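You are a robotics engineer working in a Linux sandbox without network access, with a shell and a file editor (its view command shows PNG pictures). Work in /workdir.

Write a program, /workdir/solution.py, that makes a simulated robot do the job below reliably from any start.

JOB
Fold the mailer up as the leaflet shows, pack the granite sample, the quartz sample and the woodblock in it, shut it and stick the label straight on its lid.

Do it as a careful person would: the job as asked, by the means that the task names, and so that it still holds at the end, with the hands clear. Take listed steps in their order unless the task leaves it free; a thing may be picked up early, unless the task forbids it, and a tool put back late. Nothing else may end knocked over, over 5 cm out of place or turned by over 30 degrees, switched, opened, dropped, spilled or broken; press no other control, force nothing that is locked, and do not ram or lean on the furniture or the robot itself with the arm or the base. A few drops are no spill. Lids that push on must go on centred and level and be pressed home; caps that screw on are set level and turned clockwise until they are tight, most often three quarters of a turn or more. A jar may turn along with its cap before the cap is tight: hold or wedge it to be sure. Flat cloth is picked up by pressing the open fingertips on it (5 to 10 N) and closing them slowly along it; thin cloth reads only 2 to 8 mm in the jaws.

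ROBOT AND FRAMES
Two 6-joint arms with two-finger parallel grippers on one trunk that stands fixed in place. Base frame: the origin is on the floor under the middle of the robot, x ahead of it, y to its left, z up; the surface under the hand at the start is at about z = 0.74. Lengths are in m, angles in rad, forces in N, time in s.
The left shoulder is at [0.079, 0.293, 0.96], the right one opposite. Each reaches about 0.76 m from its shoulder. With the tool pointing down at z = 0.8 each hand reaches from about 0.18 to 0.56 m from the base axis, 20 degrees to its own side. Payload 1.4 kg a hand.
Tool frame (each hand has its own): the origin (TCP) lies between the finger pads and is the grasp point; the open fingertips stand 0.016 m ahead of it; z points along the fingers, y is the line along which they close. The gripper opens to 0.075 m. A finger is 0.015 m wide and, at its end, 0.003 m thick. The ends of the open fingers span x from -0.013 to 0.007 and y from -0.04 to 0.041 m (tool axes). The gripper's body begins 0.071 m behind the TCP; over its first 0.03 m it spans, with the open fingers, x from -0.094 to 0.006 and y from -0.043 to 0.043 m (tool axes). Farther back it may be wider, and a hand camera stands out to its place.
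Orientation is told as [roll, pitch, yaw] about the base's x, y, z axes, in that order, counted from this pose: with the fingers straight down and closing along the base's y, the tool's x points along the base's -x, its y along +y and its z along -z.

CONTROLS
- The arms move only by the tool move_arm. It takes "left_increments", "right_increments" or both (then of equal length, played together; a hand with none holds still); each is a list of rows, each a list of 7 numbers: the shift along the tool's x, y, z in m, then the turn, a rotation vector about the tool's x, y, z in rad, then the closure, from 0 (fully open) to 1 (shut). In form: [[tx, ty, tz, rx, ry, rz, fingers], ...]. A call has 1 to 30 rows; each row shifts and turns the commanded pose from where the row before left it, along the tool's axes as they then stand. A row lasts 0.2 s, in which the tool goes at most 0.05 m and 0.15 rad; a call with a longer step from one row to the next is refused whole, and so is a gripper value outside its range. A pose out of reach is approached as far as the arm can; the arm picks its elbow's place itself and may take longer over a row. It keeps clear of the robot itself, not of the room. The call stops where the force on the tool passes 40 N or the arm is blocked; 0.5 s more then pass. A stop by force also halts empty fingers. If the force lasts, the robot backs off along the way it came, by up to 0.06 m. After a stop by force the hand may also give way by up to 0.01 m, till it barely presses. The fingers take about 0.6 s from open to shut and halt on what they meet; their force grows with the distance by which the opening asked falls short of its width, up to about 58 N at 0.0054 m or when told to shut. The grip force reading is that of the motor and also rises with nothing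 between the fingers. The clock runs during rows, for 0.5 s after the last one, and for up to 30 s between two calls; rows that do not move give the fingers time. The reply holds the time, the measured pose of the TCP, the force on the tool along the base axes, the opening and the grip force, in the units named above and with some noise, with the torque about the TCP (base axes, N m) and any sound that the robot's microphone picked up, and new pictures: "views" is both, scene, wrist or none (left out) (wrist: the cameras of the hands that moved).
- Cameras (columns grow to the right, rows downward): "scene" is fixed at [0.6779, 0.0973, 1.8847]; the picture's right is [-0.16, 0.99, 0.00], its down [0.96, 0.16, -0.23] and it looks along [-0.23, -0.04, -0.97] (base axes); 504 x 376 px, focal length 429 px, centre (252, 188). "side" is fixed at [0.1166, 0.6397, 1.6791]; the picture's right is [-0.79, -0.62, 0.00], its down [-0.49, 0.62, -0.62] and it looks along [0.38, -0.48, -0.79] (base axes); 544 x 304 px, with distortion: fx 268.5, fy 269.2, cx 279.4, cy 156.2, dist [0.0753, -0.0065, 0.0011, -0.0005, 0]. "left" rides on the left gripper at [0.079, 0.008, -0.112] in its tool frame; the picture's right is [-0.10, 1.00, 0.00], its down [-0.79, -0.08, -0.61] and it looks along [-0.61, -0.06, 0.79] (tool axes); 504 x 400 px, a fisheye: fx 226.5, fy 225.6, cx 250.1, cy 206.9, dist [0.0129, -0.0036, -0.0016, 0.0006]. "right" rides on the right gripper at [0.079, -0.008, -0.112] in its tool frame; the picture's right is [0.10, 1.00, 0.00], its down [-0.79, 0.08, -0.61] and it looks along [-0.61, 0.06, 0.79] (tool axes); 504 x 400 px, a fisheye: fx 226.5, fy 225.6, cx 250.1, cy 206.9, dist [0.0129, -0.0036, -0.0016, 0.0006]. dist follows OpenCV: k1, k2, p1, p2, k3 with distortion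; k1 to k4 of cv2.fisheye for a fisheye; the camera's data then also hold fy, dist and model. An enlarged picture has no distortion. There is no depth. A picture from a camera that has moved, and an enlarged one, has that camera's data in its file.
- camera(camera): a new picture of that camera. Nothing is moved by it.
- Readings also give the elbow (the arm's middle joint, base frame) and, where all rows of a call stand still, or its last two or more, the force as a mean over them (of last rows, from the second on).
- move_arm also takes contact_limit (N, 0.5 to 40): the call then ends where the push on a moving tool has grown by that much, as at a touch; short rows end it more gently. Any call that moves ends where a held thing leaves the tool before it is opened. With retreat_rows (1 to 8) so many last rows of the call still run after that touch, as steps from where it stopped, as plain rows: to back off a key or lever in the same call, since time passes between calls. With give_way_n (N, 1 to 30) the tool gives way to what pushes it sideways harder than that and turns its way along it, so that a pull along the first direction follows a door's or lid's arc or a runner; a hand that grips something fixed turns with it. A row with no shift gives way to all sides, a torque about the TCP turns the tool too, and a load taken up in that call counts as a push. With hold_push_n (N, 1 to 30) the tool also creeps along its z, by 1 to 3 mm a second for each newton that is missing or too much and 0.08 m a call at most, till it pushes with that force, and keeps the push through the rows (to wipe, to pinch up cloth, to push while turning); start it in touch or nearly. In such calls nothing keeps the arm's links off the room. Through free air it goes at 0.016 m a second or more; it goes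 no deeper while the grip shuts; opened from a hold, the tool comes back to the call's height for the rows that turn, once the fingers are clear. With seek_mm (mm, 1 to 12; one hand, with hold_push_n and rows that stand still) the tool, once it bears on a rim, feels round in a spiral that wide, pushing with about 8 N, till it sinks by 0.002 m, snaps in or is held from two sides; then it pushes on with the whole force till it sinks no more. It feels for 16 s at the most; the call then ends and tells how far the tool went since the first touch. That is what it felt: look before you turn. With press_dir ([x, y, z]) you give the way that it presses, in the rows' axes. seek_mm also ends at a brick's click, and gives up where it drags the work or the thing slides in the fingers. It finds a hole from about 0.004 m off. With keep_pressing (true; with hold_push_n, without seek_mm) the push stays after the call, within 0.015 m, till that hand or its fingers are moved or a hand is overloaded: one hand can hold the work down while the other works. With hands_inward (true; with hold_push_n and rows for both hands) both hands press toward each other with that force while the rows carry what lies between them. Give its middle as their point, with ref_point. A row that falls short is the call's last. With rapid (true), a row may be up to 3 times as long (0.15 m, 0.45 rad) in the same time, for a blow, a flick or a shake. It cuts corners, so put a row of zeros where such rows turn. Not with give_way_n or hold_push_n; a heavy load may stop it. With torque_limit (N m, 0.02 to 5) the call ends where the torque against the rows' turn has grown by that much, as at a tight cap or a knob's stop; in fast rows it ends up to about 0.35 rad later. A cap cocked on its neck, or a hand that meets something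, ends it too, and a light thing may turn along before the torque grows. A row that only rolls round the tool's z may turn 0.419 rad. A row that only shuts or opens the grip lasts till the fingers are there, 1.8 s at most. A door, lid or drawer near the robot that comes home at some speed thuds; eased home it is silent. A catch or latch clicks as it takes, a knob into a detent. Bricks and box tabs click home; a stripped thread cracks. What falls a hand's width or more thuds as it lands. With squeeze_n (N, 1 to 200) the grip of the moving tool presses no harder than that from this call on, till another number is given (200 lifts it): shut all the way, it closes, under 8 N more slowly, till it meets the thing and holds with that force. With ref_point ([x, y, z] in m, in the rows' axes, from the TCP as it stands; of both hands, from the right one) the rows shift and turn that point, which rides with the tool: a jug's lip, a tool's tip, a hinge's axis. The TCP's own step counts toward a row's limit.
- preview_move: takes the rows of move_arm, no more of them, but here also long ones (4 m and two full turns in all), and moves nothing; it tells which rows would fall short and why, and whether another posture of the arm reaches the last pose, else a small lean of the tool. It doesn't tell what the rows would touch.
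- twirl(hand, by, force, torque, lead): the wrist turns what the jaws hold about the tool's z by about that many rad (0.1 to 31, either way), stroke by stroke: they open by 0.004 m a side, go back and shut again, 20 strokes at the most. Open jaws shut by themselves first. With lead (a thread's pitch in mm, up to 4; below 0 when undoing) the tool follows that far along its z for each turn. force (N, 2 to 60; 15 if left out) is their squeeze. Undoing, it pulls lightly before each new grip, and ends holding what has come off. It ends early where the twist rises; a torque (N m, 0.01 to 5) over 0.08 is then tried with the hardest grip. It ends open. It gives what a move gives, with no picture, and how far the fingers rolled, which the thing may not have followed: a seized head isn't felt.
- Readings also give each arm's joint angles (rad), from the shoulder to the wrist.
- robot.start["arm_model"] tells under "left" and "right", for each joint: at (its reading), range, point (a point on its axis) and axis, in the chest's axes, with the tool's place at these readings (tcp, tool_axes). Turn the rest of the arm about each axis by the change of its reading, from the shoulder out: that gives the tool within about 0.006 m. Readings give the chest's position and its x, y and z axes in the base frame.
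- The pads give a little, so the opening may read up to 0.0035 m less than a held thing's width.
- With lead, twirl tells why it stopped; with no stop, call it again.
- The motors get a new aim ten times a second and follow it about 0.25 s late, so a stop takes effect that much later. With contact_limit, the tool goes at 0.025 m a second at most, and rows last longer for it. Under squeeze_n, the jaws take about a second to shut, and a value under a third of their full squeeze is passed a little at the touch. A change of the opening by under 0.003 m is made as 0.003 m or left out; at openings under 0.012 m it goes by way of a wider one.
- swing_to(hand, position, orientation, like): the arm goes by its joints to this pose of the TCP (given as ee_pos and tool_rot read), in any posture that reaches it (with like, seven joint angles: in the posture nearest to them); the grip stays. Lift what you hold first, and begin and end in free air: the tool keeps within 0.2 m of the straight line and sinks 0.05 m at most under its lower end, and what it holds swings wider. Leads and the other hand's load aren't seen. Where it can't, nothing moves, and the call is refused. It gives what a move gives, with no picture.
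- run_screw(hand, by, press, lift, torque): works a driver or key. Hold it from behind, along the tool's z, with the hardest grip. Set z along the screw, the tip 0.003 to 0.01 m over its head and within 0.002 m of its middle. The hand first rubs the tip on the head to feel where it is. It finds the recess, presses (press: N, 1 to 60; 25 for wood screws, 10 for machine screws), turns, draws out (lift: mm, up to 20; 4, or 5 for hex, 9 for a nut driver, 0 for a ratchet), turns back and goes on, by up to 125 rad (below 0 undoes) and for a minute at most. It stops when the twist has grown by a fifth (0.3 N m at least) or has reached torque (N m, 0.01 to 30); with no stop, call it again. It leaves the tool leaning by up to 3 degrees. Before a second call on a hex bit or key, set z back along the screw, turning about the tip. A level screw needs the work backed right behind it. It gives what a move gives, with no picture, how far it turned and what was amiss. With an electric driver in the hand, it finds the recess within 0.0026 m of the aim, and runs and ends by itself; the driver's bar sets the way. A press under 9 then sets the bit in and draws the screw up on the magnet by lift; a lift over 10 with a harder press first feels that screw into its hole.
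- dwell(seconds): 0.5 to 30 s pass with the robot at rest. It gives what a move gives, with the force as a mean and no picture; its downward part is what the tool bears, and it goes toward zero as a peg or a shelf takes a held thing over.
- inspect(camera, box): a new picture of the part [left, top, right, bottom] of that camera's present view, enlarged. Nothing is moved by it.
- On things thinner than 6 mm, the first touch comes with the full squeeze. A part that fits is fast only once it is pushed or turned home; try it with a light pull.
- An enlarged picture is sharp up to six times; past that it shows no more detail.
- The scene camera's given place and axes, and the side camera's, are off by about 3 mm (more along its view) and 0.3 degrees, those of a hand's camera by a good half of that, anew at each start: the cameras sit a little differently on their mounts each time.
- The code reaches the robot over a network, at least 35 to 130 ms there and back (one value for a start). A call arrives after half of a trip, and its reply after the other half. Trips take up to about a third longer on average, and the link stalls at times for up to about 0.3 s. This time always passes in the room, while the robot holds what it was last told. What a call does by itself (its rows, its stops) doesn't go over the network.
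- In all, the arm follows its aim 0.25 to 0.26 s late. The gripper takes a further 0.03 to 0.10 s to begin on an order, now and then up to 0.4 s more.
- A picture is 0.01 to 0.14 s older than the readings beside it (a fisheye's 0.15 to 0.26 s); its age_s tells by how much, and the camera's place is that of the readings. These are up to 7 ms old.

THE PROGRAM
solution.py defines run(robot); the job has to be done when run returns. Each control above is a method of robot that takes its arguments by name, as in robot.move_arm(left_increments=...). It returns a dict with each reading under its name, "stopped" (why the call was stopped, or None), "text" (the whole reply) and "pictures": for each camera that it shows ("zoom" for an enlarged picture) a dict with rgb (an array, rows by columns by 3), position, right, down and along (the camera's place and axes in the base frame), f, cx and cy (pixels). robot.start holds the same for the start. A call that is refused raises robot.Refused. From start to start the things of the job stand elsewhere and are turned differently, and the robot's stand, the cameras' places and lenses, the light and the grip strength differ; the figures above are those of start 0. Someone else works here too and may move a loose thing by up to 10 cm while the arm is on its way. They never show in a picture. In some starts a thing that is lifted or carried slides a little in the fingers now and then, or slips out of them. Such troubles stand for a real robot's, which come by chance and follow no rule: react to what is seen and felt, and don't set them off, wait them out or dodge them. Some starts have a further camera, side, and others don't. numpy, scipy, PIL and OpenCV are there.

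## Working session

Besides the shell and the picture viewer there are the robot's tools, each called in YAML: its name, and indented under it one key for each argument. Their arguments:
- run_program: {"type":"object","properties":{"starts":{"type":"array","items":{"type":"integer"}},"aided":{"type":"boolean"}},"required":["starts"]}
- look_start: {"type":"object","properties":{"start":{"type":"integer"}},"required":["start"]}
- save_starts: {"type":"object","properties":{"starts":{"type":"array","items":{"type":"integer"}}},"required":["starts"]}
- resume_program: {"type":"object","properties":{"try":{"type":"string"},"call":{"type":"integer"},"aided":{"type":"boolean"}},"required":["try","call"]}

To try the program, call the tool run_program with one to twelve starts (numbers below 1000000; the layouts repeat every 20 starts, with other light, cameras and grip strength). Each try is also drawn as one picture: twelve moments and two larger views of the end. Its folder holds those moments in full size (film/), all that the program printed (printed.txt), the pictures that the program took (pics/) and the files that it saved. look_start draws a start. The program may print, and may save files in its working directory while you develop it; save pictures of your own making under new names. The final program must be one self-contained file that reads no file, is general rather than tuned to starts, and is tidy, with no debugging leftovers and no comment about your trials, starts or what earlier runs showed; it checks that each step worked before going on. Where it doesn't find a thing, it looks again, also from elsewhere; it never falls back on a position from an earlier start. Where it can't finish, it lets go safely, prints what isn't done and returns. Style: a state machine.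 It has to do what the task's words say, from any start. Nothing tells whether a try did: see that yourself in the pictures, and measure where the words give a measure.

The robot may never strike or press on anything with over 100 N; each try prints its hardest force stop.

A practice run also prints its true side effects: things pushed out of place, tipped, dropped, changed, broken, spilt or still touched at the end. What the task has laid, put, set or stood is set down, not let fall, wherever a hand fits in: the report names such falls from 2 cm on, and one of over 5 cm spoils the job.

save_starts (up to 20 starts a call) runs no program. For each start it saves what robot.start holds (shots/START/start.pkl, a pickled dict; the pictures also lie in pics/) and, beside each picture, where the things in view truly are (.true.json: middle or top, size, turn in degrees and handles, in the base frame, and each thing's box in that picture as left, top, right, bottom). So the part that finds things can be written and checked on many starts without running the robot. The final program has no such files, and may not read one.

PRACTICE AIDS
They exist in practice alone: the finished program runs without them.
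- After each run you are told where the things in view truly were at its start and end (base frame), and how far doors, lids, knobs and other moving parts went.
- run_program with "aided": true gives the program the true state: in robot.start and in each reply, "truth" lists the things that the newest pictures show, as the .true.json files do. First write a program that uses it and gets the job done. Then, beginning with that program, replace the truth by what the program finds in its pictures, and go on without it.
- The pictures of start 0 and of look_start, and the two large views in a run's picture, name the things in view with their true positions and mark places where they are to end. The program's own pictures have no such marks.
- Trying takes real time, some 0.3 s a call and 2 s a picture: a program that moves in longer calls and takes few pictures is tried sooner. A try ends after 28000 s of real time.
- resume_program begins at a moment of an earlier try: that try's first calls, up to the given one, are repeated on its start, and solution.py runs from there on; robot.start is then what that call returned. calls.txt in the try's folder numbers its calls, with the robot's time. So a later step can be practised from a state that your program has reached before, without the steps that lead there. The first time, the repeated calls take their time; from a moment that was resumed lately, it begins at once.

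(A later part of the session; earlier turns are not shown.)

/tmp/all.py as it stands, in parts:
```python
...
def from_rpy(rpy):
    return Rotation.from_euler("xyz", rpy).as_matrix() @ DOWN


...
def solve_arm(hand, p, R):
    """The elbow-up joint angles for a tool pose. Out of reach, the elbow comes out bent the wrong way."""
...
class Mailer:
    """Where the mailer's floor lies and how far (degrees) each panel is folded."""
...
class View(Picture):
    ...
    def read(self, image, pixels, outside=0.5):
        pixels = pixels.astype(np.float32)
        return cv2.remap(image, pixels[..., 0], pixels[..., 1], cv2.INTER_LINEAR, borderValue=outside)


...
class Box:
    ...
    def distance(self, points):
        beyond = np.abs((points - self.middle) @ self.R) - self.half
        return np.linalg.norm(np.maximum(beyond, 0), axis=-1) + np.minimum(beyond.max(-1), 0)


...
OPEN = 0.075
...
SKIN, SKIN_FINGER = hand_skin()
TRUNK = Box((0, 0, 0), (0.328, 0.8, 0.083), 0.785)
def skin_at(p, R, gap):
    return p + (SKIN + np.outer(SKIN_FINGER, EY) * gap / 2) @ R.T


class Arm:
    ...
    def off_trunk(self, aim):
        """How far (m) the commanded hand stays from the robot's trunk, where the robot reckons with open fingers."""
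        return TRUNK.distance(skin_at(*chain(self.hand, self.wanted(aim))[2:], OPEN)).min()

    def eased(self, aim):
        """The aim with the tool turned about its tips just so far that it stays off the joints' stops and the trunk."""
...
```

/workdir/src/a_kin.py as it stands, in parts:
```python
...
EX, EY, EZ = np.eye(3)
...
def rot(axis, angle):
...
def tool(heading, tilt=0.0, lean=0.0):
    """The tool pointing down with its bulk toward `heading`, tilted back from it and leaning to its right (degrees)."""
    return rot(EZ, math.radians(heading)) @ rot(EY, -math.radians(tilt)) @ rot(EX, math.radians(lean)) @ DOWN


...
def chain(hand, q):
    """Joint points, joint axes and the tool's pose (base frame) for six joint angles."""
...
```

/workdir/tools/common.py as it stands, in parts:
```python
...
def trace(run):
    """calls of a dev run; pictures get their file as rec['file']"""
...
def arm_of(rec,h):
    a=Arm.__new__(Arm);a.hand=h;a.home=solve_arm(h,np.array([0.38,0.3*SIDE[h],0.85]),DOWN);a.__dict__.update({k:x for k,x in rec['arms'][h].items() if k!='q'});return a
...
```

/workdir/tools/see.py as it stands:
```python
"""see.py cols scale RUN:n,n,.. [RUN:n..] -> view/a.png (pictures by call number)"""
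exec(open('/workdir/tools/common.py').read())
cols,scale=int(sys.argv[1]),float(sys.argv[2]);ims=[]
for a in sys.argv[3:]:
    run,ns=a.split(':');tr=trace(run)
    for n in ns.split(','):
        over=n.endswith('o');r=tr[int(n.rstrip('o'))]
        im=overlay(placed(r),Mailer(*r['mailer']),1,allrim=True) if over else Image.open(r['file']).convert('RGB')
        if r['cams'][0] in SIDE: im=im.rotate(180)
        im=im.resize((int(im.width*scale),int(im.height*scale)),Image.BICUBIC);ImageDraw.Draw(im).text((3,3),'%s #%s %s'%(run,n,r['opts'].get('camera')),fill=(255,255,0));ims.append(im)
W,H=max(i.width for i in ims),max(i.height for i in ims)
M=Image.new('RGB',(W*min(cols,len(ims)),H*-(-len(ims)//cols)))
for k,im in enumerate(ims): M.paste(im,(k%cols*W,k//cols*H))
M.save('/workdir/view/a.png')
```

View /workdir/view/a.png

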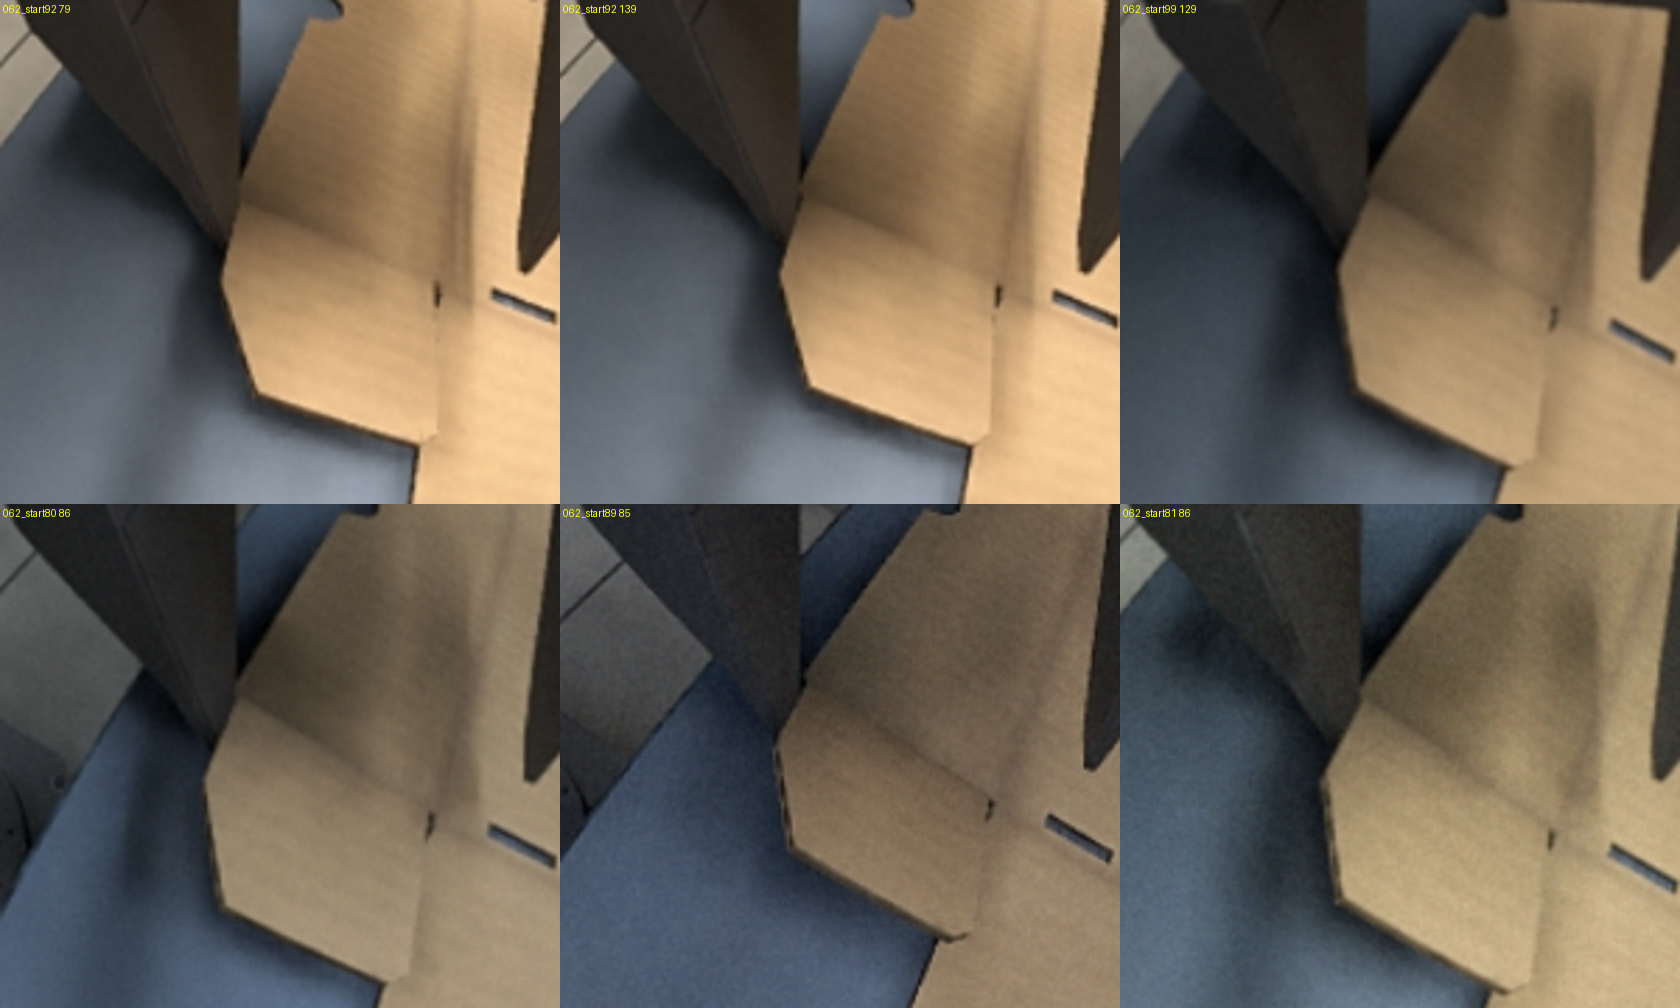

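```bash
cd /workdir; cat > /tmp/c.py <<'E'
exec(open('/workdir/tools/common.py').read())
np.set_printoptions(precision=1,suppress=True,linewidth=200)
for run,n in (('92',79),('92',139),('99',129),('80',86),('81',86),('85',98),('86',186),('87',95),('89',85),('93',109),('96',125)):
    tr=trace('062_start'+run); r=tr[n]; a=arm_of(r,'right'); m=Mailer(*r['mailer'])
    q=r['arms']['right']['q']; _,_,p,R=chain('right',q+a.offsets); e=a.eased(a.aim)
    def hts(R):
        Rm=(m.R@rot(EZ,math.pi/2)).T@R
        from scipy.optimize import least_squares
        return least_squares(lambda x:(tool(*x)-Rm).ravel(),[100,0,-20]).x
    print(run,n,m.p*1000,'%.0f'%math.degrees(m.yaw),'aim',hts(a.aim['tool']),'eased',hts(e['tool']),'true',hts(R),'q',np.degrees(q).round(0),'off',np.degrees(a.offsets),'trunk %.0f'%(a.off_trunk(a.aim)*1000))
E
python3 /tmp/c.py; grep -n "Q_LOW\|def margin" -A6 src/a_kin.py | head -60
```

```text
92 79 [381.7  69.  741.9] -90 aim [ 95.4   7.  -25.2] eased [ 95.4   7.  -25.2] true [ 94.9   3.9 -25.1] q [ 62.  26. 129.   4. 107. -34.] off [ 0.2  0.1  0.9  1.8  1.8 -0.6] trunk 58
92 139 [385.2  68.1 741.7] -89 aim [ 97.7   6.  -25.4] eased [ 97.7   6.  -25.4] true [ 97.    2.7 -25. ] q [ 62.  26. 129.   4. 107. -38.] off [ 0.2  0.1  0.9  1.8  1.8 -0.6] trunk 58
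99 129 [397.2 110.2 743. ] -99 aim [102.2   3.8 -25.8] eased [102.2   3.8 -25.8] true [102.3   0.5 -25.9] q [ 68.  37. 109.  19. 112. -25.] off [-0.3  0.5  0.6  1.4  1.2 -2.6] trunk 61
80 86 [400.1  51.4 742.8] -92 aim [101.7   4.  -25.8] eased [101.7   4.  -25.8] true [101.1   0.7 -26.2] q [ 64.  26. 129.   3. 112. -37.] off [-0.8  0.3  1.2  3.8 -1.  -2.4] trunk 56
81 86 [394.7  82.2 742.1] -98 aim [105.8   2.  -26. ] eased [105.8   2.  -26. ] true [105.3  -0.3 -25.7] q [ 63.  36. 113.  20. 111. -42.] off [-0.3  0.7  0.5 -5.3 -0.   4.6] trunk 73
85 98 [394.   48.8 741.2] -90 aim [106.   2. -26.] eased [106.   2. -26.] true [105.2  -0.7 -25.6] q [ 58.  27. 130.   6. 107. -45.] off [ 0.2  0.2  1.  -3.   1.2 -5.2] trunk 71
86 186 [368.2 121.1 741.8] -98 aim [ 97.8   6.  -23.7] eased [ 97.8   6.  -23.7] true [ 98.    3.7 -23.1] q [ 67.  39. 107.  26. 108. -25.] off [ 0.3  0.1  0.3 -4.1  2.2  0.1] trunk 62
87 95 [399.6 118.1 741.7] -91 aim [105.8   2.  -26. ] eased [105.8   2.  -26. ] true [105.1  -0.2 -26. ] q [ 64.  37. 112.  15. 109. -42.] off [ 0.   0.7  0.3 -1.4  1.1 -1.2] trunk 69
89 85 [394.6 119.8 741.5] -90 aim [105.9   2.  -26. ] eased [105.9   2.  -26. ] true [105.   -1.4 -25.1] q [ 63.  37. 111.  18. 107. -48.] off [ 0.4  0.3  0.7 -3.3  2.1  3.5] trunk 68
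93 109 [394.8 101.9 741.6] -92 aim [105.9   2.  -26. ] eased [105.9   2.  -26. ] true [105.3  -0.3 -25.9] q [ 65.  34. 116.  13. 109. -43.] off [-0.2  0.6  0.9 -1.1  1.5  1.3] trunk 56
96 125 [379.  161.1 742.5] -88 aim [103.9   3.  -25.9] eased [103.9   3.  -25.9] true [103.6   0.6 -25.8] q [ 67.  41. 103.  21. 108. -44.] off [ 0.3  0.2  0.7 -3.7  1.9  3.3] trunk 57
15:Q_LOW = np.array([-2.58309, -1.53589, 0.03491, -1.53589, 0.03491, -2.05949])
16-Q_HIGH = np.array([3.01942, 2.05949, 3.05433, 1.53589, 3.10669, 2.05949])
17-Q_ZERO = np.array([0, 0, math.pi / 2, 0, math.pi / 2, 0])
18-
19-
20-def merit_of(option):
21-    return option[0]
--
108:def margin(hand, p, R, offsets=0.0):
109-    """How far (rad) the nearest joint stays from its stop at this pose; below 0 it is out of reach."""
110-    q = solve_arm(hand, p, R)
111:    return float(min((q - offsets - Q_LOW).min(), (Q_HIGH - q + offsets).min(), q[2] - 0.3))
```

```bash
cd /workdir; cat src/a_kin.py | sed -n 1,111p; grep -h "robot's body" runs/06*/log.txt runs/05[6-9]*/log.txt | cut -c1-160 | sort | uniq -c | sort -rn | head -20; grep -l "robot's body" runs/0[56]*/log.txt
```

```text
import itertools
import math
import re
from collections import Counter

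import cv2
import numpy as np
from scipy.optimize import minimize
from scipy.spatial.distance import cdist
from scipy.spatial.transform import Rotation

DOWN = np.diag([-1.0, 1.0, -1.0])
EX, EY, EZ = np.eye(3)
SIDE = {"left": 1.0, "right": -1.0}
Q_LOW = np.array([-2.58309, -1.53589, 0.03491, -1.53589, 0.03491, -2.05949])
Q_HIGH = np.array([3.01942, 2.05949, 3.05433, 1.53589, 3.10669, 2.05949])
Q_ZERO = np.array([0, 0, math.pi / 2, 0, math.pi / 2, 0])


def merit_of(option):
    return option[0]


def unit(v):
    v = np.asarray(v, float)
    return v / np.linalg.norm(v)


def rot(axis, angle):
    x, y, z = axis
    c, s = math.cos(angle), math.sin(angle)
    k = 1 - c
    return np.array([[c + x * x * k, x * y * k - z * s, x * z * k + y * s],
                     [x * y * k + z * s, c + y * y * k, y * z * k - x * s],
                     [x * z * k - y * s, y * z * k + x * s, c + z * z * k]])


def rotvec(R):
    return Rotation.from_matrix(R).as_rotvec()


def from_rotvec(v):
    a = np.linalg.norm(v)
    return rot(v / a, a) if a > 1e-12 else np.eye(3)


def from_rpy(rpy):
    return Rotation.from_euler("xyz", rpy).as_matrix() @ DOWN


def to_rpy(R):
    return Rotation.from_matrix(R @ DOWN).as_euler("xyz")


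def tool(heading, tilt=0.0, lean=0.0):
    """The tool pointing down with its bulk toward `heading`, tilted back from it and leaning to its right (degrees)."""
    return rot(EZ, math.radians(heading)) @ rot(EY, -math.radians(tilt)) @ rot(EX, math.radians(lean)) @ DOWN


def cos_sin(degrees):
    return math.cos(math.radians(degrees)), math.sin(math.radians(degrees))


def wrap(angle):
    return (angle + math.pi) % (2 * math.pi) - math.pi


def chain(hand, q):
    """Joint points, joint axes and the tool's pose (base frame) for six joint angles."""
    s = SIDE[hand]
    points = np.array([[0.06, 0, 0], [0.08, 0, 0], [0.08, 0, 0.264], [0.325, 0, 0.324],
                       [0.399, 0, 0.324], [0.4343, 0, 0.324], [0.5654, 0, 0.28]])
    axes = np.array([[0, 0, -s], [0, 1, 0], [0, 1, 0], [0, 1, 0], [0, 0, s], [-s, 0, 0]], float)
    R, p = np.eye(3), np.array([0.06, 0.3 * s, 0.96])
    P, A = [], []
    for j in range(6):
        P.append(p)
        A.append(R @ axes[j])
        R = R @ rot(axes[j], q[j] - Q_ZERO[j])
        p = p + R @ (points[j + 1] - points[j])
    return np.array(P), np.array(A), p, R @ np.array([[0, 0, 1.0], [0, 1, 0], [-1, 0, 0]])


def solve_arm(hand, p, R):
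    """The elbow-up joint angles for a tool pose. Out of reach, the elbow comes out bent the wrong way."""
    s = SIDE[hand]
    z = R[:, 2]
    w = p - 0.044 * R[:, 0] - 0.1664 * z - np.array([0.06, 0.3 * s, 0.96])
    turn = math.atan2(w[1], w[0])
    B = rot(EZ, -turn)
    w, z, y = B @ w, B @ z, B @ R[:, 1]
    pitch = math.atan2(-z[2], z[0])
    if pitch < -math.pi / 2:
        pitch += 2 * math.pi
    swing = math.asin(max(-1.0, min(1.0, z[1])))
    y = (rot(EY, pitch) @ rot(EZ, swing)).T @ y
    roll = math.atan2(y[2], y[1])
    x, h = w[0] - 0.02 - 0.074 * math.cos(pitch), w[2] + 0.074 * math.sin(pitch)
    upper, fore, d = 0.264, math.hypot(0.245, 0.06), math.hypot(x, h)
    c = (d * d - upper * upper - fore * fore) / (2 * upper * fore)
    bend = math.acos(max(c, -1)) if c < 1 else 1 - c
    q2 = math.atan2(x, h) - math.atan2(fore * math.sin(bend), upper + fore * math.cos(bend))
    q3 = bend + math.atan2(0.06, 0.245)
    q4 = pitch - q2 - (q3 - math.pi / 2)
    return np.array([-s * turn, q2, q3, q4, math.pi / 2 + s * swing, -s * roll])


def margin(hand, p, R, offsets=0.0):
    """How far (rad) the nearest joint stays from its stop at this pose; below 0 it is out of reach."""
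    q = solve_arm(hand, p, R)
    return float(min((q - offsets - Q_LOW).min(), (Q_HIGH - q + offsets).min(), q[2] - 0.3))
      1    TEXT #97 right hand out of reach, approached as far as the arm can: row 1 (row 1: the arm would meet the robot's body; short by 0.03 m and 0.017 rad)
      1    TEXT #83 right hand out of reach, approached as far as the arm can: row 1 (row 1: the arm would meet the robot's body; short by 0.028 m and 0.017 rad)
      1    TEXT #207 left hand out of reach, approached as far as the arm can: row 7 (row 7: the arm would meet the robot's body; short by 0.008 m and 0.0 rad)
      1    TEXT #191 right hand out of reach, approached as far as the arm can: row 6 (row 6: the arm would meet the robot's body; short by 0.003 m and 0.0 rad)
      1    TEXT #180 right hand out of reach, approached as far as the arm can: row 7 (row 7: the arm would meet the robot's body; short by 0.023 m and 0.0 rad)
      1    TEXT #169 right hand out of reach, approached as far as the arm can: row 7 (row 7: the arm would meet the robot's body; short by 0.021 m and 0.0 rad)
      1    TEXT #169 right hand out of reach, approached as far as the arm can: row 11 (row 11: the arm would meet the robot's body; short by 0.001 m and 0.052 rad)
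      1    TEXT #164 right hand out of reach, approached as far as the arm can: row 6 (row 6: the arm would meet the robot's body; short by 0.005 m and 0.0 rad)
      1    TEXT #161 right hand out of reach, approached as far as the arm can: row 8 (row 8: the arm would meet the robot's body; short by 0.003 m and 0.017 rad)
      1    TEXT #161 right hand out of reach, approached as far as the arm can: row 1 (row 1: the arm would meet the robot's body; short by 0.034 m and 0.017 rad)
      1    TEXT #154 right hand out of reach, approached as far as the arm can: row 12 (row 12: the arm would meet the robot's body; short by 0.003 m and 0.122 rad)
      1    TEXT #150 right hand out of reach, approached as far as the arm can: row 9 (row 9: the arm would meet the robot's body; short by 0.021 m and 0.07 rad)
      1    TEXT #147 right hand out of reach, approached as far as the arm can: row 1 (row 1: the arm would meet the robot's body; short by 0.013 m and 0.0 rad)
      1    TEXT #139 right hand out of reach, approached as far as the arm can: row 9 (row 9: the arm would meet the robot's body; short by 0.017 m and 0.052 rad)
      1    TEXT #139 right hand out of reach, approached as far as the arm can: row 12 (row 12: the arm would meet the robot's body; short by 0.003 m and 0.122 rad)
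      1    TEXT #133 right hand out of reach, approached as far as the arm can: row 1 (row 1: the arm would meet the robot's body; short by 0.012 m and 0.0 rad)
      1    TEXT #124 right hand out of reach, approached as far as the arm can: row 12 (row 12: the arm would meet the robot's body; short by 0.003 m and 0.122 rad)
      1    TEXT #111 right hand out of reach, approached as far as the arm can: row 1 (row 1: the arm would meet the robot's body; short by 0.027 m and 0.017 rad)
runs/056_start20/log.txt
runs/056_start26/log.txt
runs/056_start30/log.txt
runs/056_start32/log.txt
runs/056_start36/log.txt
runs/056_start39/log.txt
runs/062_start90/log.txt
```

```bash
cd /workdir; cat > /tmp/c.py <<'E'
exec(open('/workdir/tools/common.py').read())
np.set_printoptions(precision=1,suppress=True,linewidth=200)
tr=trace('062_start90')
for n in range(121,126):
    r=tr[n]; print(n,r['call'],r.get('right_ee_pos'),r.get('right_tool_rot'),r.get('right_joint angles'),r.get('right_width'), r.get('right_wrist_force'))
print(tr[124]['text'][-900:])
r=tr[124]; a=arm_of(tr[124],'right'); m=Mailer(*r['mailer']); print(m.p,math.degrees(m.yaw), np.degrees(a.offsets), a.shift*1000)
p=np.array(r['right_ee_pos']);R=from_rpy(r['right_tool_rot']); S=skin_at(p,R,OPEN); d=TRUNK.distance(S); k=d.argmin(); print('read pose: dist',d.min()*1000,S[k]*1000,SKIN[k]*1000)
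P=chain('right',solve_arm('right',p,R))[0]; print(P*1000)
print(tr[min(tr)].keys())
E
python3 /tmp/c.py; grep -n "edge" runs/062_start90/printed.txt | head; python3 tools/see.py 3 1.0 062_start90:125,126,127
```

```text
121 camera None None None None None
122 move_arm [0.2386, 0.0848, 0.7954] [0.019, -0.119, 1.442] [1.145, 0.805, 0.0, 1.431, 0.799, 1.517, -0.295] 0.075 [-0.7, -0.2, 0.7]
123 move_arm [0.2386, 0.0848, 0.7954] [0.019, -0.119, 1.442] [1.145, 0.805, 0.0, 1.431, 0.799, 1.517, -0.295] 0.075 [-0.6, 0.6, -0.2]
124 move_arm [0.2356, 0.0829, 0.7545] [-0.15, 0.042, 1.401] [1.222, 0.993, 0.0, 1.281, 0.881, 1.726, -0.183] 0.075 [-0.2, -0.4, 0.4]
125 camera None None None None None
62, 0.1311, 0.7561]
left_tool_rot: [-0.501, -0.447, -1.019]
left_wrist_force: [3.0, -0.5, 22.4]
left_ft_torque: [-0.1, -0.01, 0.05]
left_width: 0.0
left_finger_force: 39.5
left_joint angles: [0.295, 0.716, 0.0, 1.883, 0.588, 0.915, -0.855]
left_elbow: [0.2449, 0.2439, 1.159]
right_ee_pos: [0.2356, 0.0829, 0.7545]
right_tool_rot: [-0.15, 0.042, 1.401]
right_wrist_force: [-0.2, -0.4, 0.4]
right_ft_torque: [-0.02, 0.0, 0.01]
right_width: 0.075
right_finger_force: 0.1
right_joint angles: [1.222, 0.993, 0.0, 1.281, 0.881, 1.726, -0.183]
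right_elbow: [0.1429, -0.0729, 1.1039]
right hand out of reach, approached as far as the arm can: row 12 (row 12: the arm would meet the robot's body; short by 0.003 m and 0.122 rad)
right joints allow a turn about the tool's z of: [0.349, 0.0]
chest position: [-0.0001, -0.0, 0.9601]
chest axes: [[1.0, 0.0, 0.0002], [0.0, 1.0, 0.0001], [-0.0002, -0.0001, 1.0]]
[0.4 0.1 0.7] -98.52364763703727 [ 0.2  0.3  1.1  2.7  2.7 -0.7] [17.8  4.9  3.4]
read pose: dist 1.1725784567211683 [165.2  89.7 796.7] [  7.  26. -52.]
[[  60.  -300.   960. ]
 [  66.9 -281.2  960. ]
 [ 142.7  -73.5 1104.2]
 [ 220.   138.2  991. ]
 [ 219.7  137.2  917. ]
 [ 224.6  134.9  882.2]]
dict_keys(['stopped', 'text', 't', 'left_ee_pos', 'left_tool_rot', 'left_wrist_force', 'left_ft_torque', 'left_width', 'left_finger_force', 'left_joint angles', 'left_elbow', 'right_ee_pos', 'right_tool_rot', 'right_wrist_force', 'right_ft_torque', 'right_width', 'right_finger_force', 'right_joint angles', 'right_elbow', 'chest position', 'chest axes', 'truth', 'n', 'call', 'opts', 'cams'])
```

View /workdir/view/a.png

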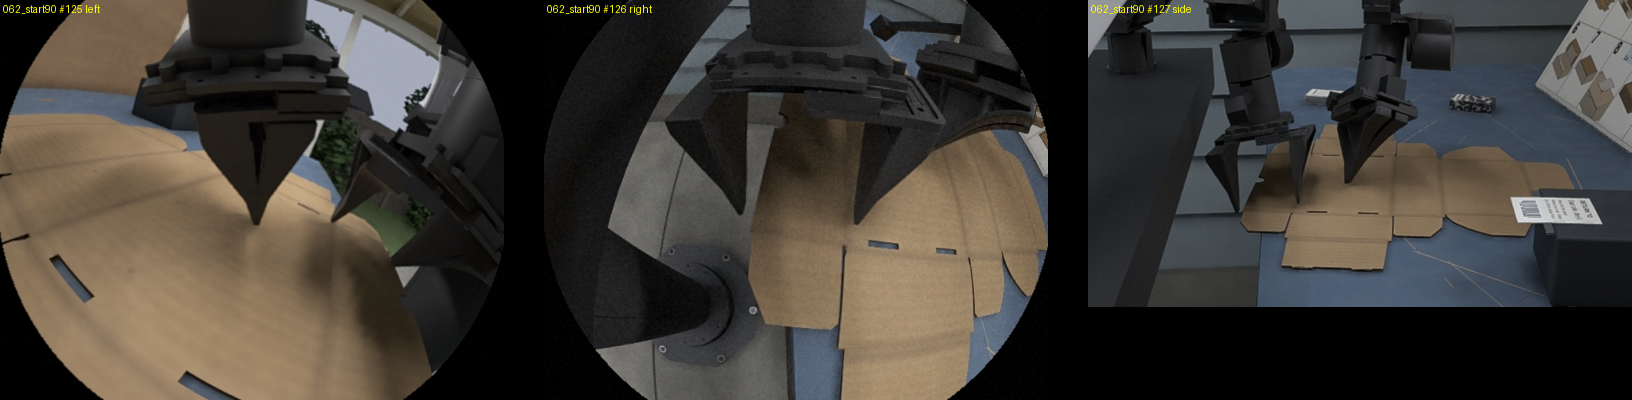

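```bash
cd /workdir; grep -h "^gripped [0-9]" runs/06[12]_start*/log.txt | sed 's/ l \[.*//' | awk '{print $2, $NF}' | tr '\n' ';'; echo; grep -H "^rolled\|^pinched #.* [lr] \[ *99\|^let go\|^pressed [12]\|click" runs/062_start*/log.txt | sed 's/runs.062_start//; s/.log.txt:/ /; s/\(w[0-9.]*\/[0-9]*\) [lr] \[[^|]*|/\1 |/; s/| pose.*//; s/ [lr][fb]e=[0-9]*//g; s/  */ /g' | cut -c1-150 | grep -v "^96" | head -90
```

```text
2 w2.2/20;2 w2.6/20;2 w2.9/6;7 w2.9/6;12 w2.6/11;2 w2.9/6;7 w2.9/6;12 w2.7/10;2 w2.4/19;2 w2.3/23;2 w2.1/19;2 w2.8/6;7 w2.8/5;12 w2.8/10;2 w2.8/6;7 w2.8/6;12 w2.8/9;2 w2.8/6;7 w2.8/6;12 w2.8/9;2 w2.8/6;7 w2.8/6;12 w2.5/11;2 w2.8/6;7 w3.0/6;12 w2.8/11;2 w3.0/6;7 w3.0/7;12 w2.8/10;2 w2.8/5;7 w2.8/5;12 w2.8/10;2 w2.5/22;2 w2.8/6;7 w2.8/6;12 w2.8/11;2 w2.8/6;7 w2.8/6;12 w2.8/11;2 w2.6/5;7 w2.6/5;12 w2.2/15;2 w2.7/6;7 w2.7/6;12 w2.7/10;2 w2.2/20;2 w2.9/6;7 w2.9/5;12 w2.6/9;2 w2.9/5;7 w2.9/5;12 w2.6/10;2 w2.4/18;2 w3.4/2;7 w2.6/8;2 w2.7/6;7 w2.7/6;12 w2.5/11;2 w2.4/29;2 w2.9/6;7 w2.9/6;12 w2.7/10;2 w2.9/6;7 w2.9/5;12 w2.7/10;2 w2.4/28;2 w2.7/7;7 w2.7/6;12 w2.7/11;2 w2.5/21;2 w0.0/44;2 w0.0/34;2 w0.0/44;2 w0.0/11;2 w0.0/44;2 w2.6/6;7 w2.6/5;12 w2.6/10;2 w2.6/6;7 w2.6/6;12 w2.6/10;2 w2.3/26;2 w2.6/6;7 w2.6/5;12 w2.6/10;
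80 rolled #347 t592 l [ 98 -12 22] d[-7 1 0] F[ 3 -3 2] w21.1/3 | lo=89 lt=85 li=82 ro=36 rt=29 ri=1 
80 TEXT #348 heard: click, click
80 pinched #349 t596 l [ 99 -12 11] d[-3 2 9] F[ 0 4 -22] w9.2/19 | lo=90 lt=81 li=100 ro=36 rt=29 ri=1 
80 rolled #373 t632 r [ 98 -12 22] d[-5 -1 -2] F[1 0 2] w21.8/1 | fron=90 lo=90 lt=81 li=98 ro=89 rt=82 ri=86 
80 TEXT #374 heard: click, click
80 pinched #375 t635 r [ 99 -12 11] d[-6 -1 0] F[ 1 0 -12] w9.2/10 | fron=90 lo=90 lt=81 li=98 ro=90 rt=81 ri=100 
81 rolled #289 t495 l [ 98 -12 22] d[-6 2 -2] F[ 1 -1 2] w23.1/6 | lo=89 lt=89 li=76 ro=39 rt=30 ri=1 
81 TEXT #290 heard: click, click
81 pinched #291 t498 l [ 99 -12 11] d[1 3 9] F[ -1 4 -22] w9.0/22 | lo=90 lt=80 li=100 ro=39 rt=30 ri=1 
81 rolled #311 t530 r [ 98 -12 22] d[-4 -2 -4] F[2 0 4] w20.4/3 | fron=90 lo=90 lt=80 li=99 ro=89 rt=81 ri=87 
81 pinched #313 t533 r [ 99 -12 11] d[-2 -2 9] F[ -1 2 -21] w8.7/31 | fron=90 lo=90 lt=80 li=99 ro=90 rt=71 ri=109 
81 let go 90 #317 t543 r [ 97 -20 88] d[-3 -1 1] F[0 0 0] w29.7/0 | fron=90 lo=90 lt=80 li=99 ro=90 rt=72 ri=107 
81 TEXT #319 heard: click, click
83 rolled #228 t400 l [ 98 -12 22] d[-4 1 1] F[1 0 2] w21.4/6 | lo=89 lt=87 li=78 ro=39 rt=31 ri=1 
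83 pinched #232 t406 l [ 99 -12 11] d[-5 2 10] F[ -1 4 -26] w8.5/47 | lo=90 lt=68 li=112 ro=39 rt=31 ri=1 
83 let go 95 #236 t415 l [ 94 -20 88] d[-2 -2 -2] F[0 0 1] w29.4/0 | lo=84 lt=56 li=72 ro=39 rt=31 ri=1 
83 pressed 15 #241 t427 l [ 88 -12 68] d[-2 -2 -4] F[ 1 -1 -14] w0.0/43 | lo=84 lt=58 li=70 ro=39 rt=31 ri=1 
83 pressed 22 #243 t429 l [ 88 -12 68] d[-1 -3 -6] F[ 1 -1 -18] w0.0/43 | lo=84 lt=60 li=70 ro=39 rt=31 ri=1 
83 rolled #254 t447 l [ 98 -12 22] d[ 1 -3 -1] F[ 2 -2 1] w23.4/0 | lo=89 lt=68 li=100 ro=38 rt=31 ri=1 
83 pinched #256 t450 l [ 99 -12 11] d[-2 -2 7] F[ -1 2 -22] w8.6/34 | lo=90 lt=69 li=111 ro=38 rt=31 ri=1 
83 let go 53 #260 t460 l [ 97 -20 88] d[ 1 -3 -1] F[0 0 1] w29.8/0 | lo=51 lt=48 li=68 ro=38 rt=31 ri=1 
83 rolled #271 t477 l [ 98 -12 22] d[ 1 -3 -1] F[1 0 0] w21.8/1 | lo=89 lt=68 li=100 ro=33 rt=31 ri=1 
83 pinched #273 t480 l [ 99 -12 11] d[ 1 -3 0] F[ 0 0 -15] w9.1/10 | lo=90 lt=80 li=101 ro=33 rt=31 ri=1 
83 TEXT #274 heard: click, click
83 rolled #296 t522 r [ 98 -12 22] d[-4 -1 1] F[ 1 -1 1] w22.6/1 | fron=90 lo=90 lt=79 li=100 ro=89 rt=80 ri=87 
83 pinched #298 t525 r [ 99 -12 11] d[-3 0 13] F[ 0 3 -22] w8.6/33 | fron=90 lo=90 lt=79 li=100 ro=90 rt=72 ri=108 
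83 let go 88 #302 t535 r [ 96 -20 88] d[0 0 4] F[ 1 -1 0] w29.8/0 | fron=90 lo=90 lt=79 li=100 ro=90 rt=69 ri=109 
83 pressed 15 #306 t544 r [ 91 -13 68] d[0 0 4] F[ 0 1 -18] w0.0/39 | fron=90 lo=90 lt=79 li=100 ro=90 rt=70 ri=108 
83 pressed 22 #308 t545 r [ 91 -13 68] d[ 2 -2 2] F[ -1 1 -25] w0.0/39 | fron=90 lo=90 lt=79 li=100 ro=90 rt=70 ri=108 
83 rolled #317 t561 r [ 98 -12 22] d[-4 0 1] F[0 1 1] w23.0/0 | fron=90 lo=90 lt=79 li=100 ro=89 rt=70 ri=96 
83 TEXT #318 heard: click, click
83 pinched #319 t564 r [ 99 -12 11] d[-1 0 -2] F[ 1 0 -12] w9.3/7 | fron=90 lo=90 lt=79 li=100 ro=90 rt=82 ri=99 
85 rolled #301 t547 l [ 98 -12 22] d[-5 1 0] F[1 1 2] w20.6/3 | lo=89 lt=82 li=85 ro=37 rt=29 ri=1 
85 pinched #303 t550 l [ 99 -12 11] d[-3 1 7] F[ 0 2 -20] w8.6/33 | lo=90 lt=70 li=110 ro=37 rt=29 ri=1 
85 let go 89 #307 t560 l [ 96 -20 88] d[0 0 0] F[0 0 1] w29.5/0 | lo=88 lt=69 li=79 ro=37 rt=29 ri=1 
85 pressed 15 #312 t572 l [ 91 -12 68] d[ 0 -1 1] F[ 0 1 -17] w0.0/36 | lo=86 lt=75 li=59 ro=37 rt=29 ri=1 
85 pressed 22 #314 t574 l [ 91 -12 68] d[ 2 -4 -2] F[ 0 1 -24] w0.0/36 | lo=86 lt=79 li=52 ro=37 rt=29 ri=1 
85 rolled #323 t590 l [ 98 -12 22] d[31 5 2] F[ 1 -2 4] w31.0/47 | lo=0 lt=155 li=-32 ro=29 rt=29 
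85 pinched #325 t593 l [ 99 -12 11] d[28 9 13] F[ 4 1 -23] w30.7/46 | lo=0 lt=155 li=-33 ro=28 rt=29 
85 let go 9 #329 t603 l [127 -20 88] d[0 2 5] F[1 0 0] w30.0/0 | lt=94 li=-4 ro=30 rt=29 
85 rolled #338 t621 l [ 98 -12 22] d[43 -9 -6] F[-7 -1 -1] w21.6/4 | lo=5 lt=116 li=-12 ro=31 rt=29 
85 pinched #340 t624 l [ 99 -12 11] d[ 50 -11 -3] F[ -5 0 -20] w10.1/5 | lo=-0 lt=114 li=-11 ro=31 rt=29 
85 let go 10 #344 t635 l [149 -20 88] d[ 2 -4 -3] F[0 0 1] w29.5/0 | lo=11 lt=85 li=5 ro=31 rt=28 
85 rolled #353 t652 l [ 98 -12 22] d[21 -8 1] F[ 1 4 -8] w33.8/47 | lo=-5 lt=164 li=-34 ro=31 rt=28 
85 pinched #355 t656 l [ 99 -12 11] d[18 -8 10] F[ 4 5 -30] w33.1/43 | lo=-5 lt=165 li=-35 ro=31 rt=28 
85 let go 8 #361 t668 l [117 -20 88] d[-2 1 2] F[1 0 0] w29.5/0 | li=-2 lw=-1 ro=31 rt=28 
85 TROUBLE the left side's tabs do not click home
85 rolled #407 t747 l [ 98 -12 22] d[ 39 -13 -8] F[-6 1 -1] w22.6/3 | lo=4 lt=114 li=-2 ro=32 rt=28 
85 pinched #411 t753 l [ 99 -12 11] d[ 43 -20 -4] F[ -5 1 -21] w8.2/0 | lt=104 li=2 ro=32 rt=28 
85 let go 10 #415 t763 l [142 -20 88] d[-6 0 1] F[ 1 -1 0] w30.5/0 | lt=81 li=6 lw=-1 ro=32 rt=28 
85 rolled #425 t780 l [ 98 -12 22] d[31 -9 -6] F[-5 0 0] w21.1/2 | lo=5 lt=114 li=-4 ro=32 rt=28 
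85 pinched #429 t786 l [ 99 -12 11] d[42 -7 -3] F[ -9 -2 -18] w6.2/0 | lo=-0 lt=98 li=2 ro=32 rt=28 
85 let go 51 #433 t796 l [141 -20 88] d[-6 -4 1] F[0 0 0] w29.8/0 | lt=81 li=5 lw=-1 ro=32 rt=28 
85 rolled #442 t813 l [ 98 -12 22] d[29 -8 -6] F[-5 1 0] w23.0/3 | lo=5 lt=110 li=-3 ro=32 rt=28 
85 pinched #444 t816 l [ 99 -12 11] d[ 38 -13 -4] F[ -4 0 -20] w8.9/5 | lo=-0 lt=110 li=-6 ro=32 rt=28 
85 let go 51 #448 t826 l [137 -20 88] d[ 5 -2 1] F[0 1 0] w29.5/0 | lt=80 li=5 lw=-1 ro=32 rt=28 
85 rolled #456 t842 l [ 98 -12 22] d[30 -9 -4] F[-5 1 -2] w22.3/2 | lo=9 lt=98 li=6 ro=32 rt=28 
85 pinched #460 t848 l [ 99 -12 11] d[ 38 -15 -4] F[ -5 1 -21] w7.7/2 | lo=-0 lt=102 li=3 ro=32 rt=28 
85 let go 50 #464 t858 l [137 -20 88] d[-3 2 1] F[ 1 -1 1] w30.2/0 | lt=81 li=7 lw=-1 ro=32 rt=28 
85 TROUBLE the left side's tabs do not click home
85 rolled #543 t994 l [ 98 -12 22] d[ 36 -13 -7] F[-5 1 -1] w22.3/2 | lo=7 lt=105 li=-2 ro=31 rt=28 
85 pinched #545 t997 l [ 99 -12 11] d[ 38 -18 -6] F[ -3 2 -18] w8.9/2 | lo=-0 lt=107 li=-4 ro=31 rt=28 
85 let go 44 #549 t1007 l [137 -20 88] d[ 0 -2 0] F[0 0 0] w30.2/0 | lo=16 lt=80 li=5 lw=-1 ro=32 rt=28 
85 rolled #557 t1023 l [ 98 -12 22] d[ 26 -10 -7] F[-3 1 -1] w22.1/1 | lo=8 lt=94 li=6 ro=32 rt=28 
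85 pinched #559 t1026 l [ 99 -12 11] d[ 28 -17 -6] F[ -3 1 -15] w8.4/0 | lo=-0 lt=98 li=2 ro=32 rt=28 
85 let go 54 #563 t1036 l [127 -20 88] d[ 0 -1 0] F[0 0 0] w30.5/0 | lo=14 lt=80 li=6 lw=-1 ro=32 rt=28 
85 rolled #571 t1052 l [ 98 -12 22] d[20 -9 -6] F[-3 1 -1] w22.8/1 | lo=12 lt=91 li=6 ro=32 rt=28 
85 pinched #573 t1055 l [ 99 -12 11] d[ 23 -13 -6] F[ -2 1 -14] w7.7/1 | lo=-0 lt=97 li=-0 ro=32 rt=28 
85 let go 16 #577 t1065 l [122 -20 88] d[0 2 0] F[1 0 0] w30.0/0 | lt=80 li=1 lw=-1 ro=32 rt=28 
85 rolled #586 t1083 l [ 98 -12 22] d[14 -4 -2] F[-1 0 0] w22.8/1 | lo=15 lt=88 li=-4 ro=32 rt=28 
85 pinched #588 t1086 l [ 99 -12 11] d[ 23 -12 -5] F[ -2 0 -14] w7.4/0 | lo=-0 lt=95 li=2 ro=32 rt=28 
85 let go 57 #592 t1096 l [122 -20 88] d[ 0 2 -1] F[0 0 0] w30.0/0 | lo=11 lt=80 li=2 lw=-1 ro=32 rt=28 
85 TROUBLE the left side's tabs do not click home
86 rolled #369 t648 l [ 98 -12 22] d[ 1 -3 -1] F[0 0 2] w20.3/5 | lo=89 lt=81 li=87 ro=31 rt=32 ri=2 
86 pinched #371 t651 l [ 99 -12 11] d[ 3 -5 -3] F[ 0 -1 -11] w9.2/10 | lo=90 lt=70 li=110 ro=31 rt=32 ri=2 
86 let go 53 #375 t661 l [102 -20 88] d[ 2 -1 1] F[0 0 0] w30.1/0 | lo=51 lt=51 li=65 ro=31 rt=32 ri=2 
86 rolled #386 t680 l [ 98 -12 22] d[ 0 0 -2] F[0 0 1] w22.1/0 | lo=89 lt=73 li=99 ro=31 rt=32 ri=2 
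86 pinched #388 t683 l [ 99 -12 11] d[-1 0 -4] F[ 1 -1 -13] w9.2/7 | lo=90 lt=69 li=111 ro=31 rt=32 ri=2 
86 let go 51 #392 t693 l [ 98 -20 88] d[ 2 -1 0] F[0 0 1] w30.3/0 | lo=51 lt=50 li=66 ro=31 rt=32 ri=2 
86 rolled #403 t710 l [ 98 -12 22] d[-3 0 -1] F[2 0 0] w21.5/0 | lo=89 lt=72 li=100 ro=31 rt=32 ri=2 
86 pinched #405 t713 l [ 99 -12 11] d[-4 3 10] F[ 0 3 -23] w8.7/33 | lo=90 lt=70 li=110 ro=31 rt=32 ri=2 
86 let go 51 #409 t723 l [ 95 -20 88] d[ 3 0 -1] F[0 0 1] w29.8/0 | lo=51 lt=49 li=66 ro=31 rt=32 ri=2 
86 rolled #418 t737 l [ 98 -12 22] d[-1 -1 0] F[0 0 1] w21.7/1 | lo=90 lt=69 li=104 ro=31 rt=32 ri=2 
86 pinched #420 t740 l [ 99 -12 11] d[-4 1 0] F[ 1 0 -13] w9.2/10 | lo=90 lt=70 li=110 ro=31 rt=32 ri=2 
86 let go 54 #424 t750 l [ 95 -20 88] d[-2 4 3] F[0 0 0] w30.1/0 | lo=52 lt=49 li=66 lw=1 ro=31 rt=32 ri=2 
86 TROUBLE the left side's tabs do not click home
86 rolled #462 t810 l [ 98 -12 22] d[-4 -1 1] F[0 0 0] w22.3/0 | lo=89 lt=72 li=96 ro=31 rt=32 ri=2 
86 pinched #464 t814 l [ 99 -12 11] d[-3 2 12] F[ -1 4 -25] w8.5/34 | lo=90 lt=69 li=111 ro=31 rt=32 ri=2 
86 let go 89 #468 t824 l [ 96 -20 88] d[-2 2 2] F[0 0 0] w29.5/0 | lo=90 lt=69 li=109 lw=1 ro=31 rt=32 ri=2 
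86 pressed 15 #472 t832 l [ 92 -13 68] d[ 0 -1 0] F[ 0 0 -16] w0.0/43 | lo=86 lt=80 li=47 ro=31 rt=32 ri=2 
```

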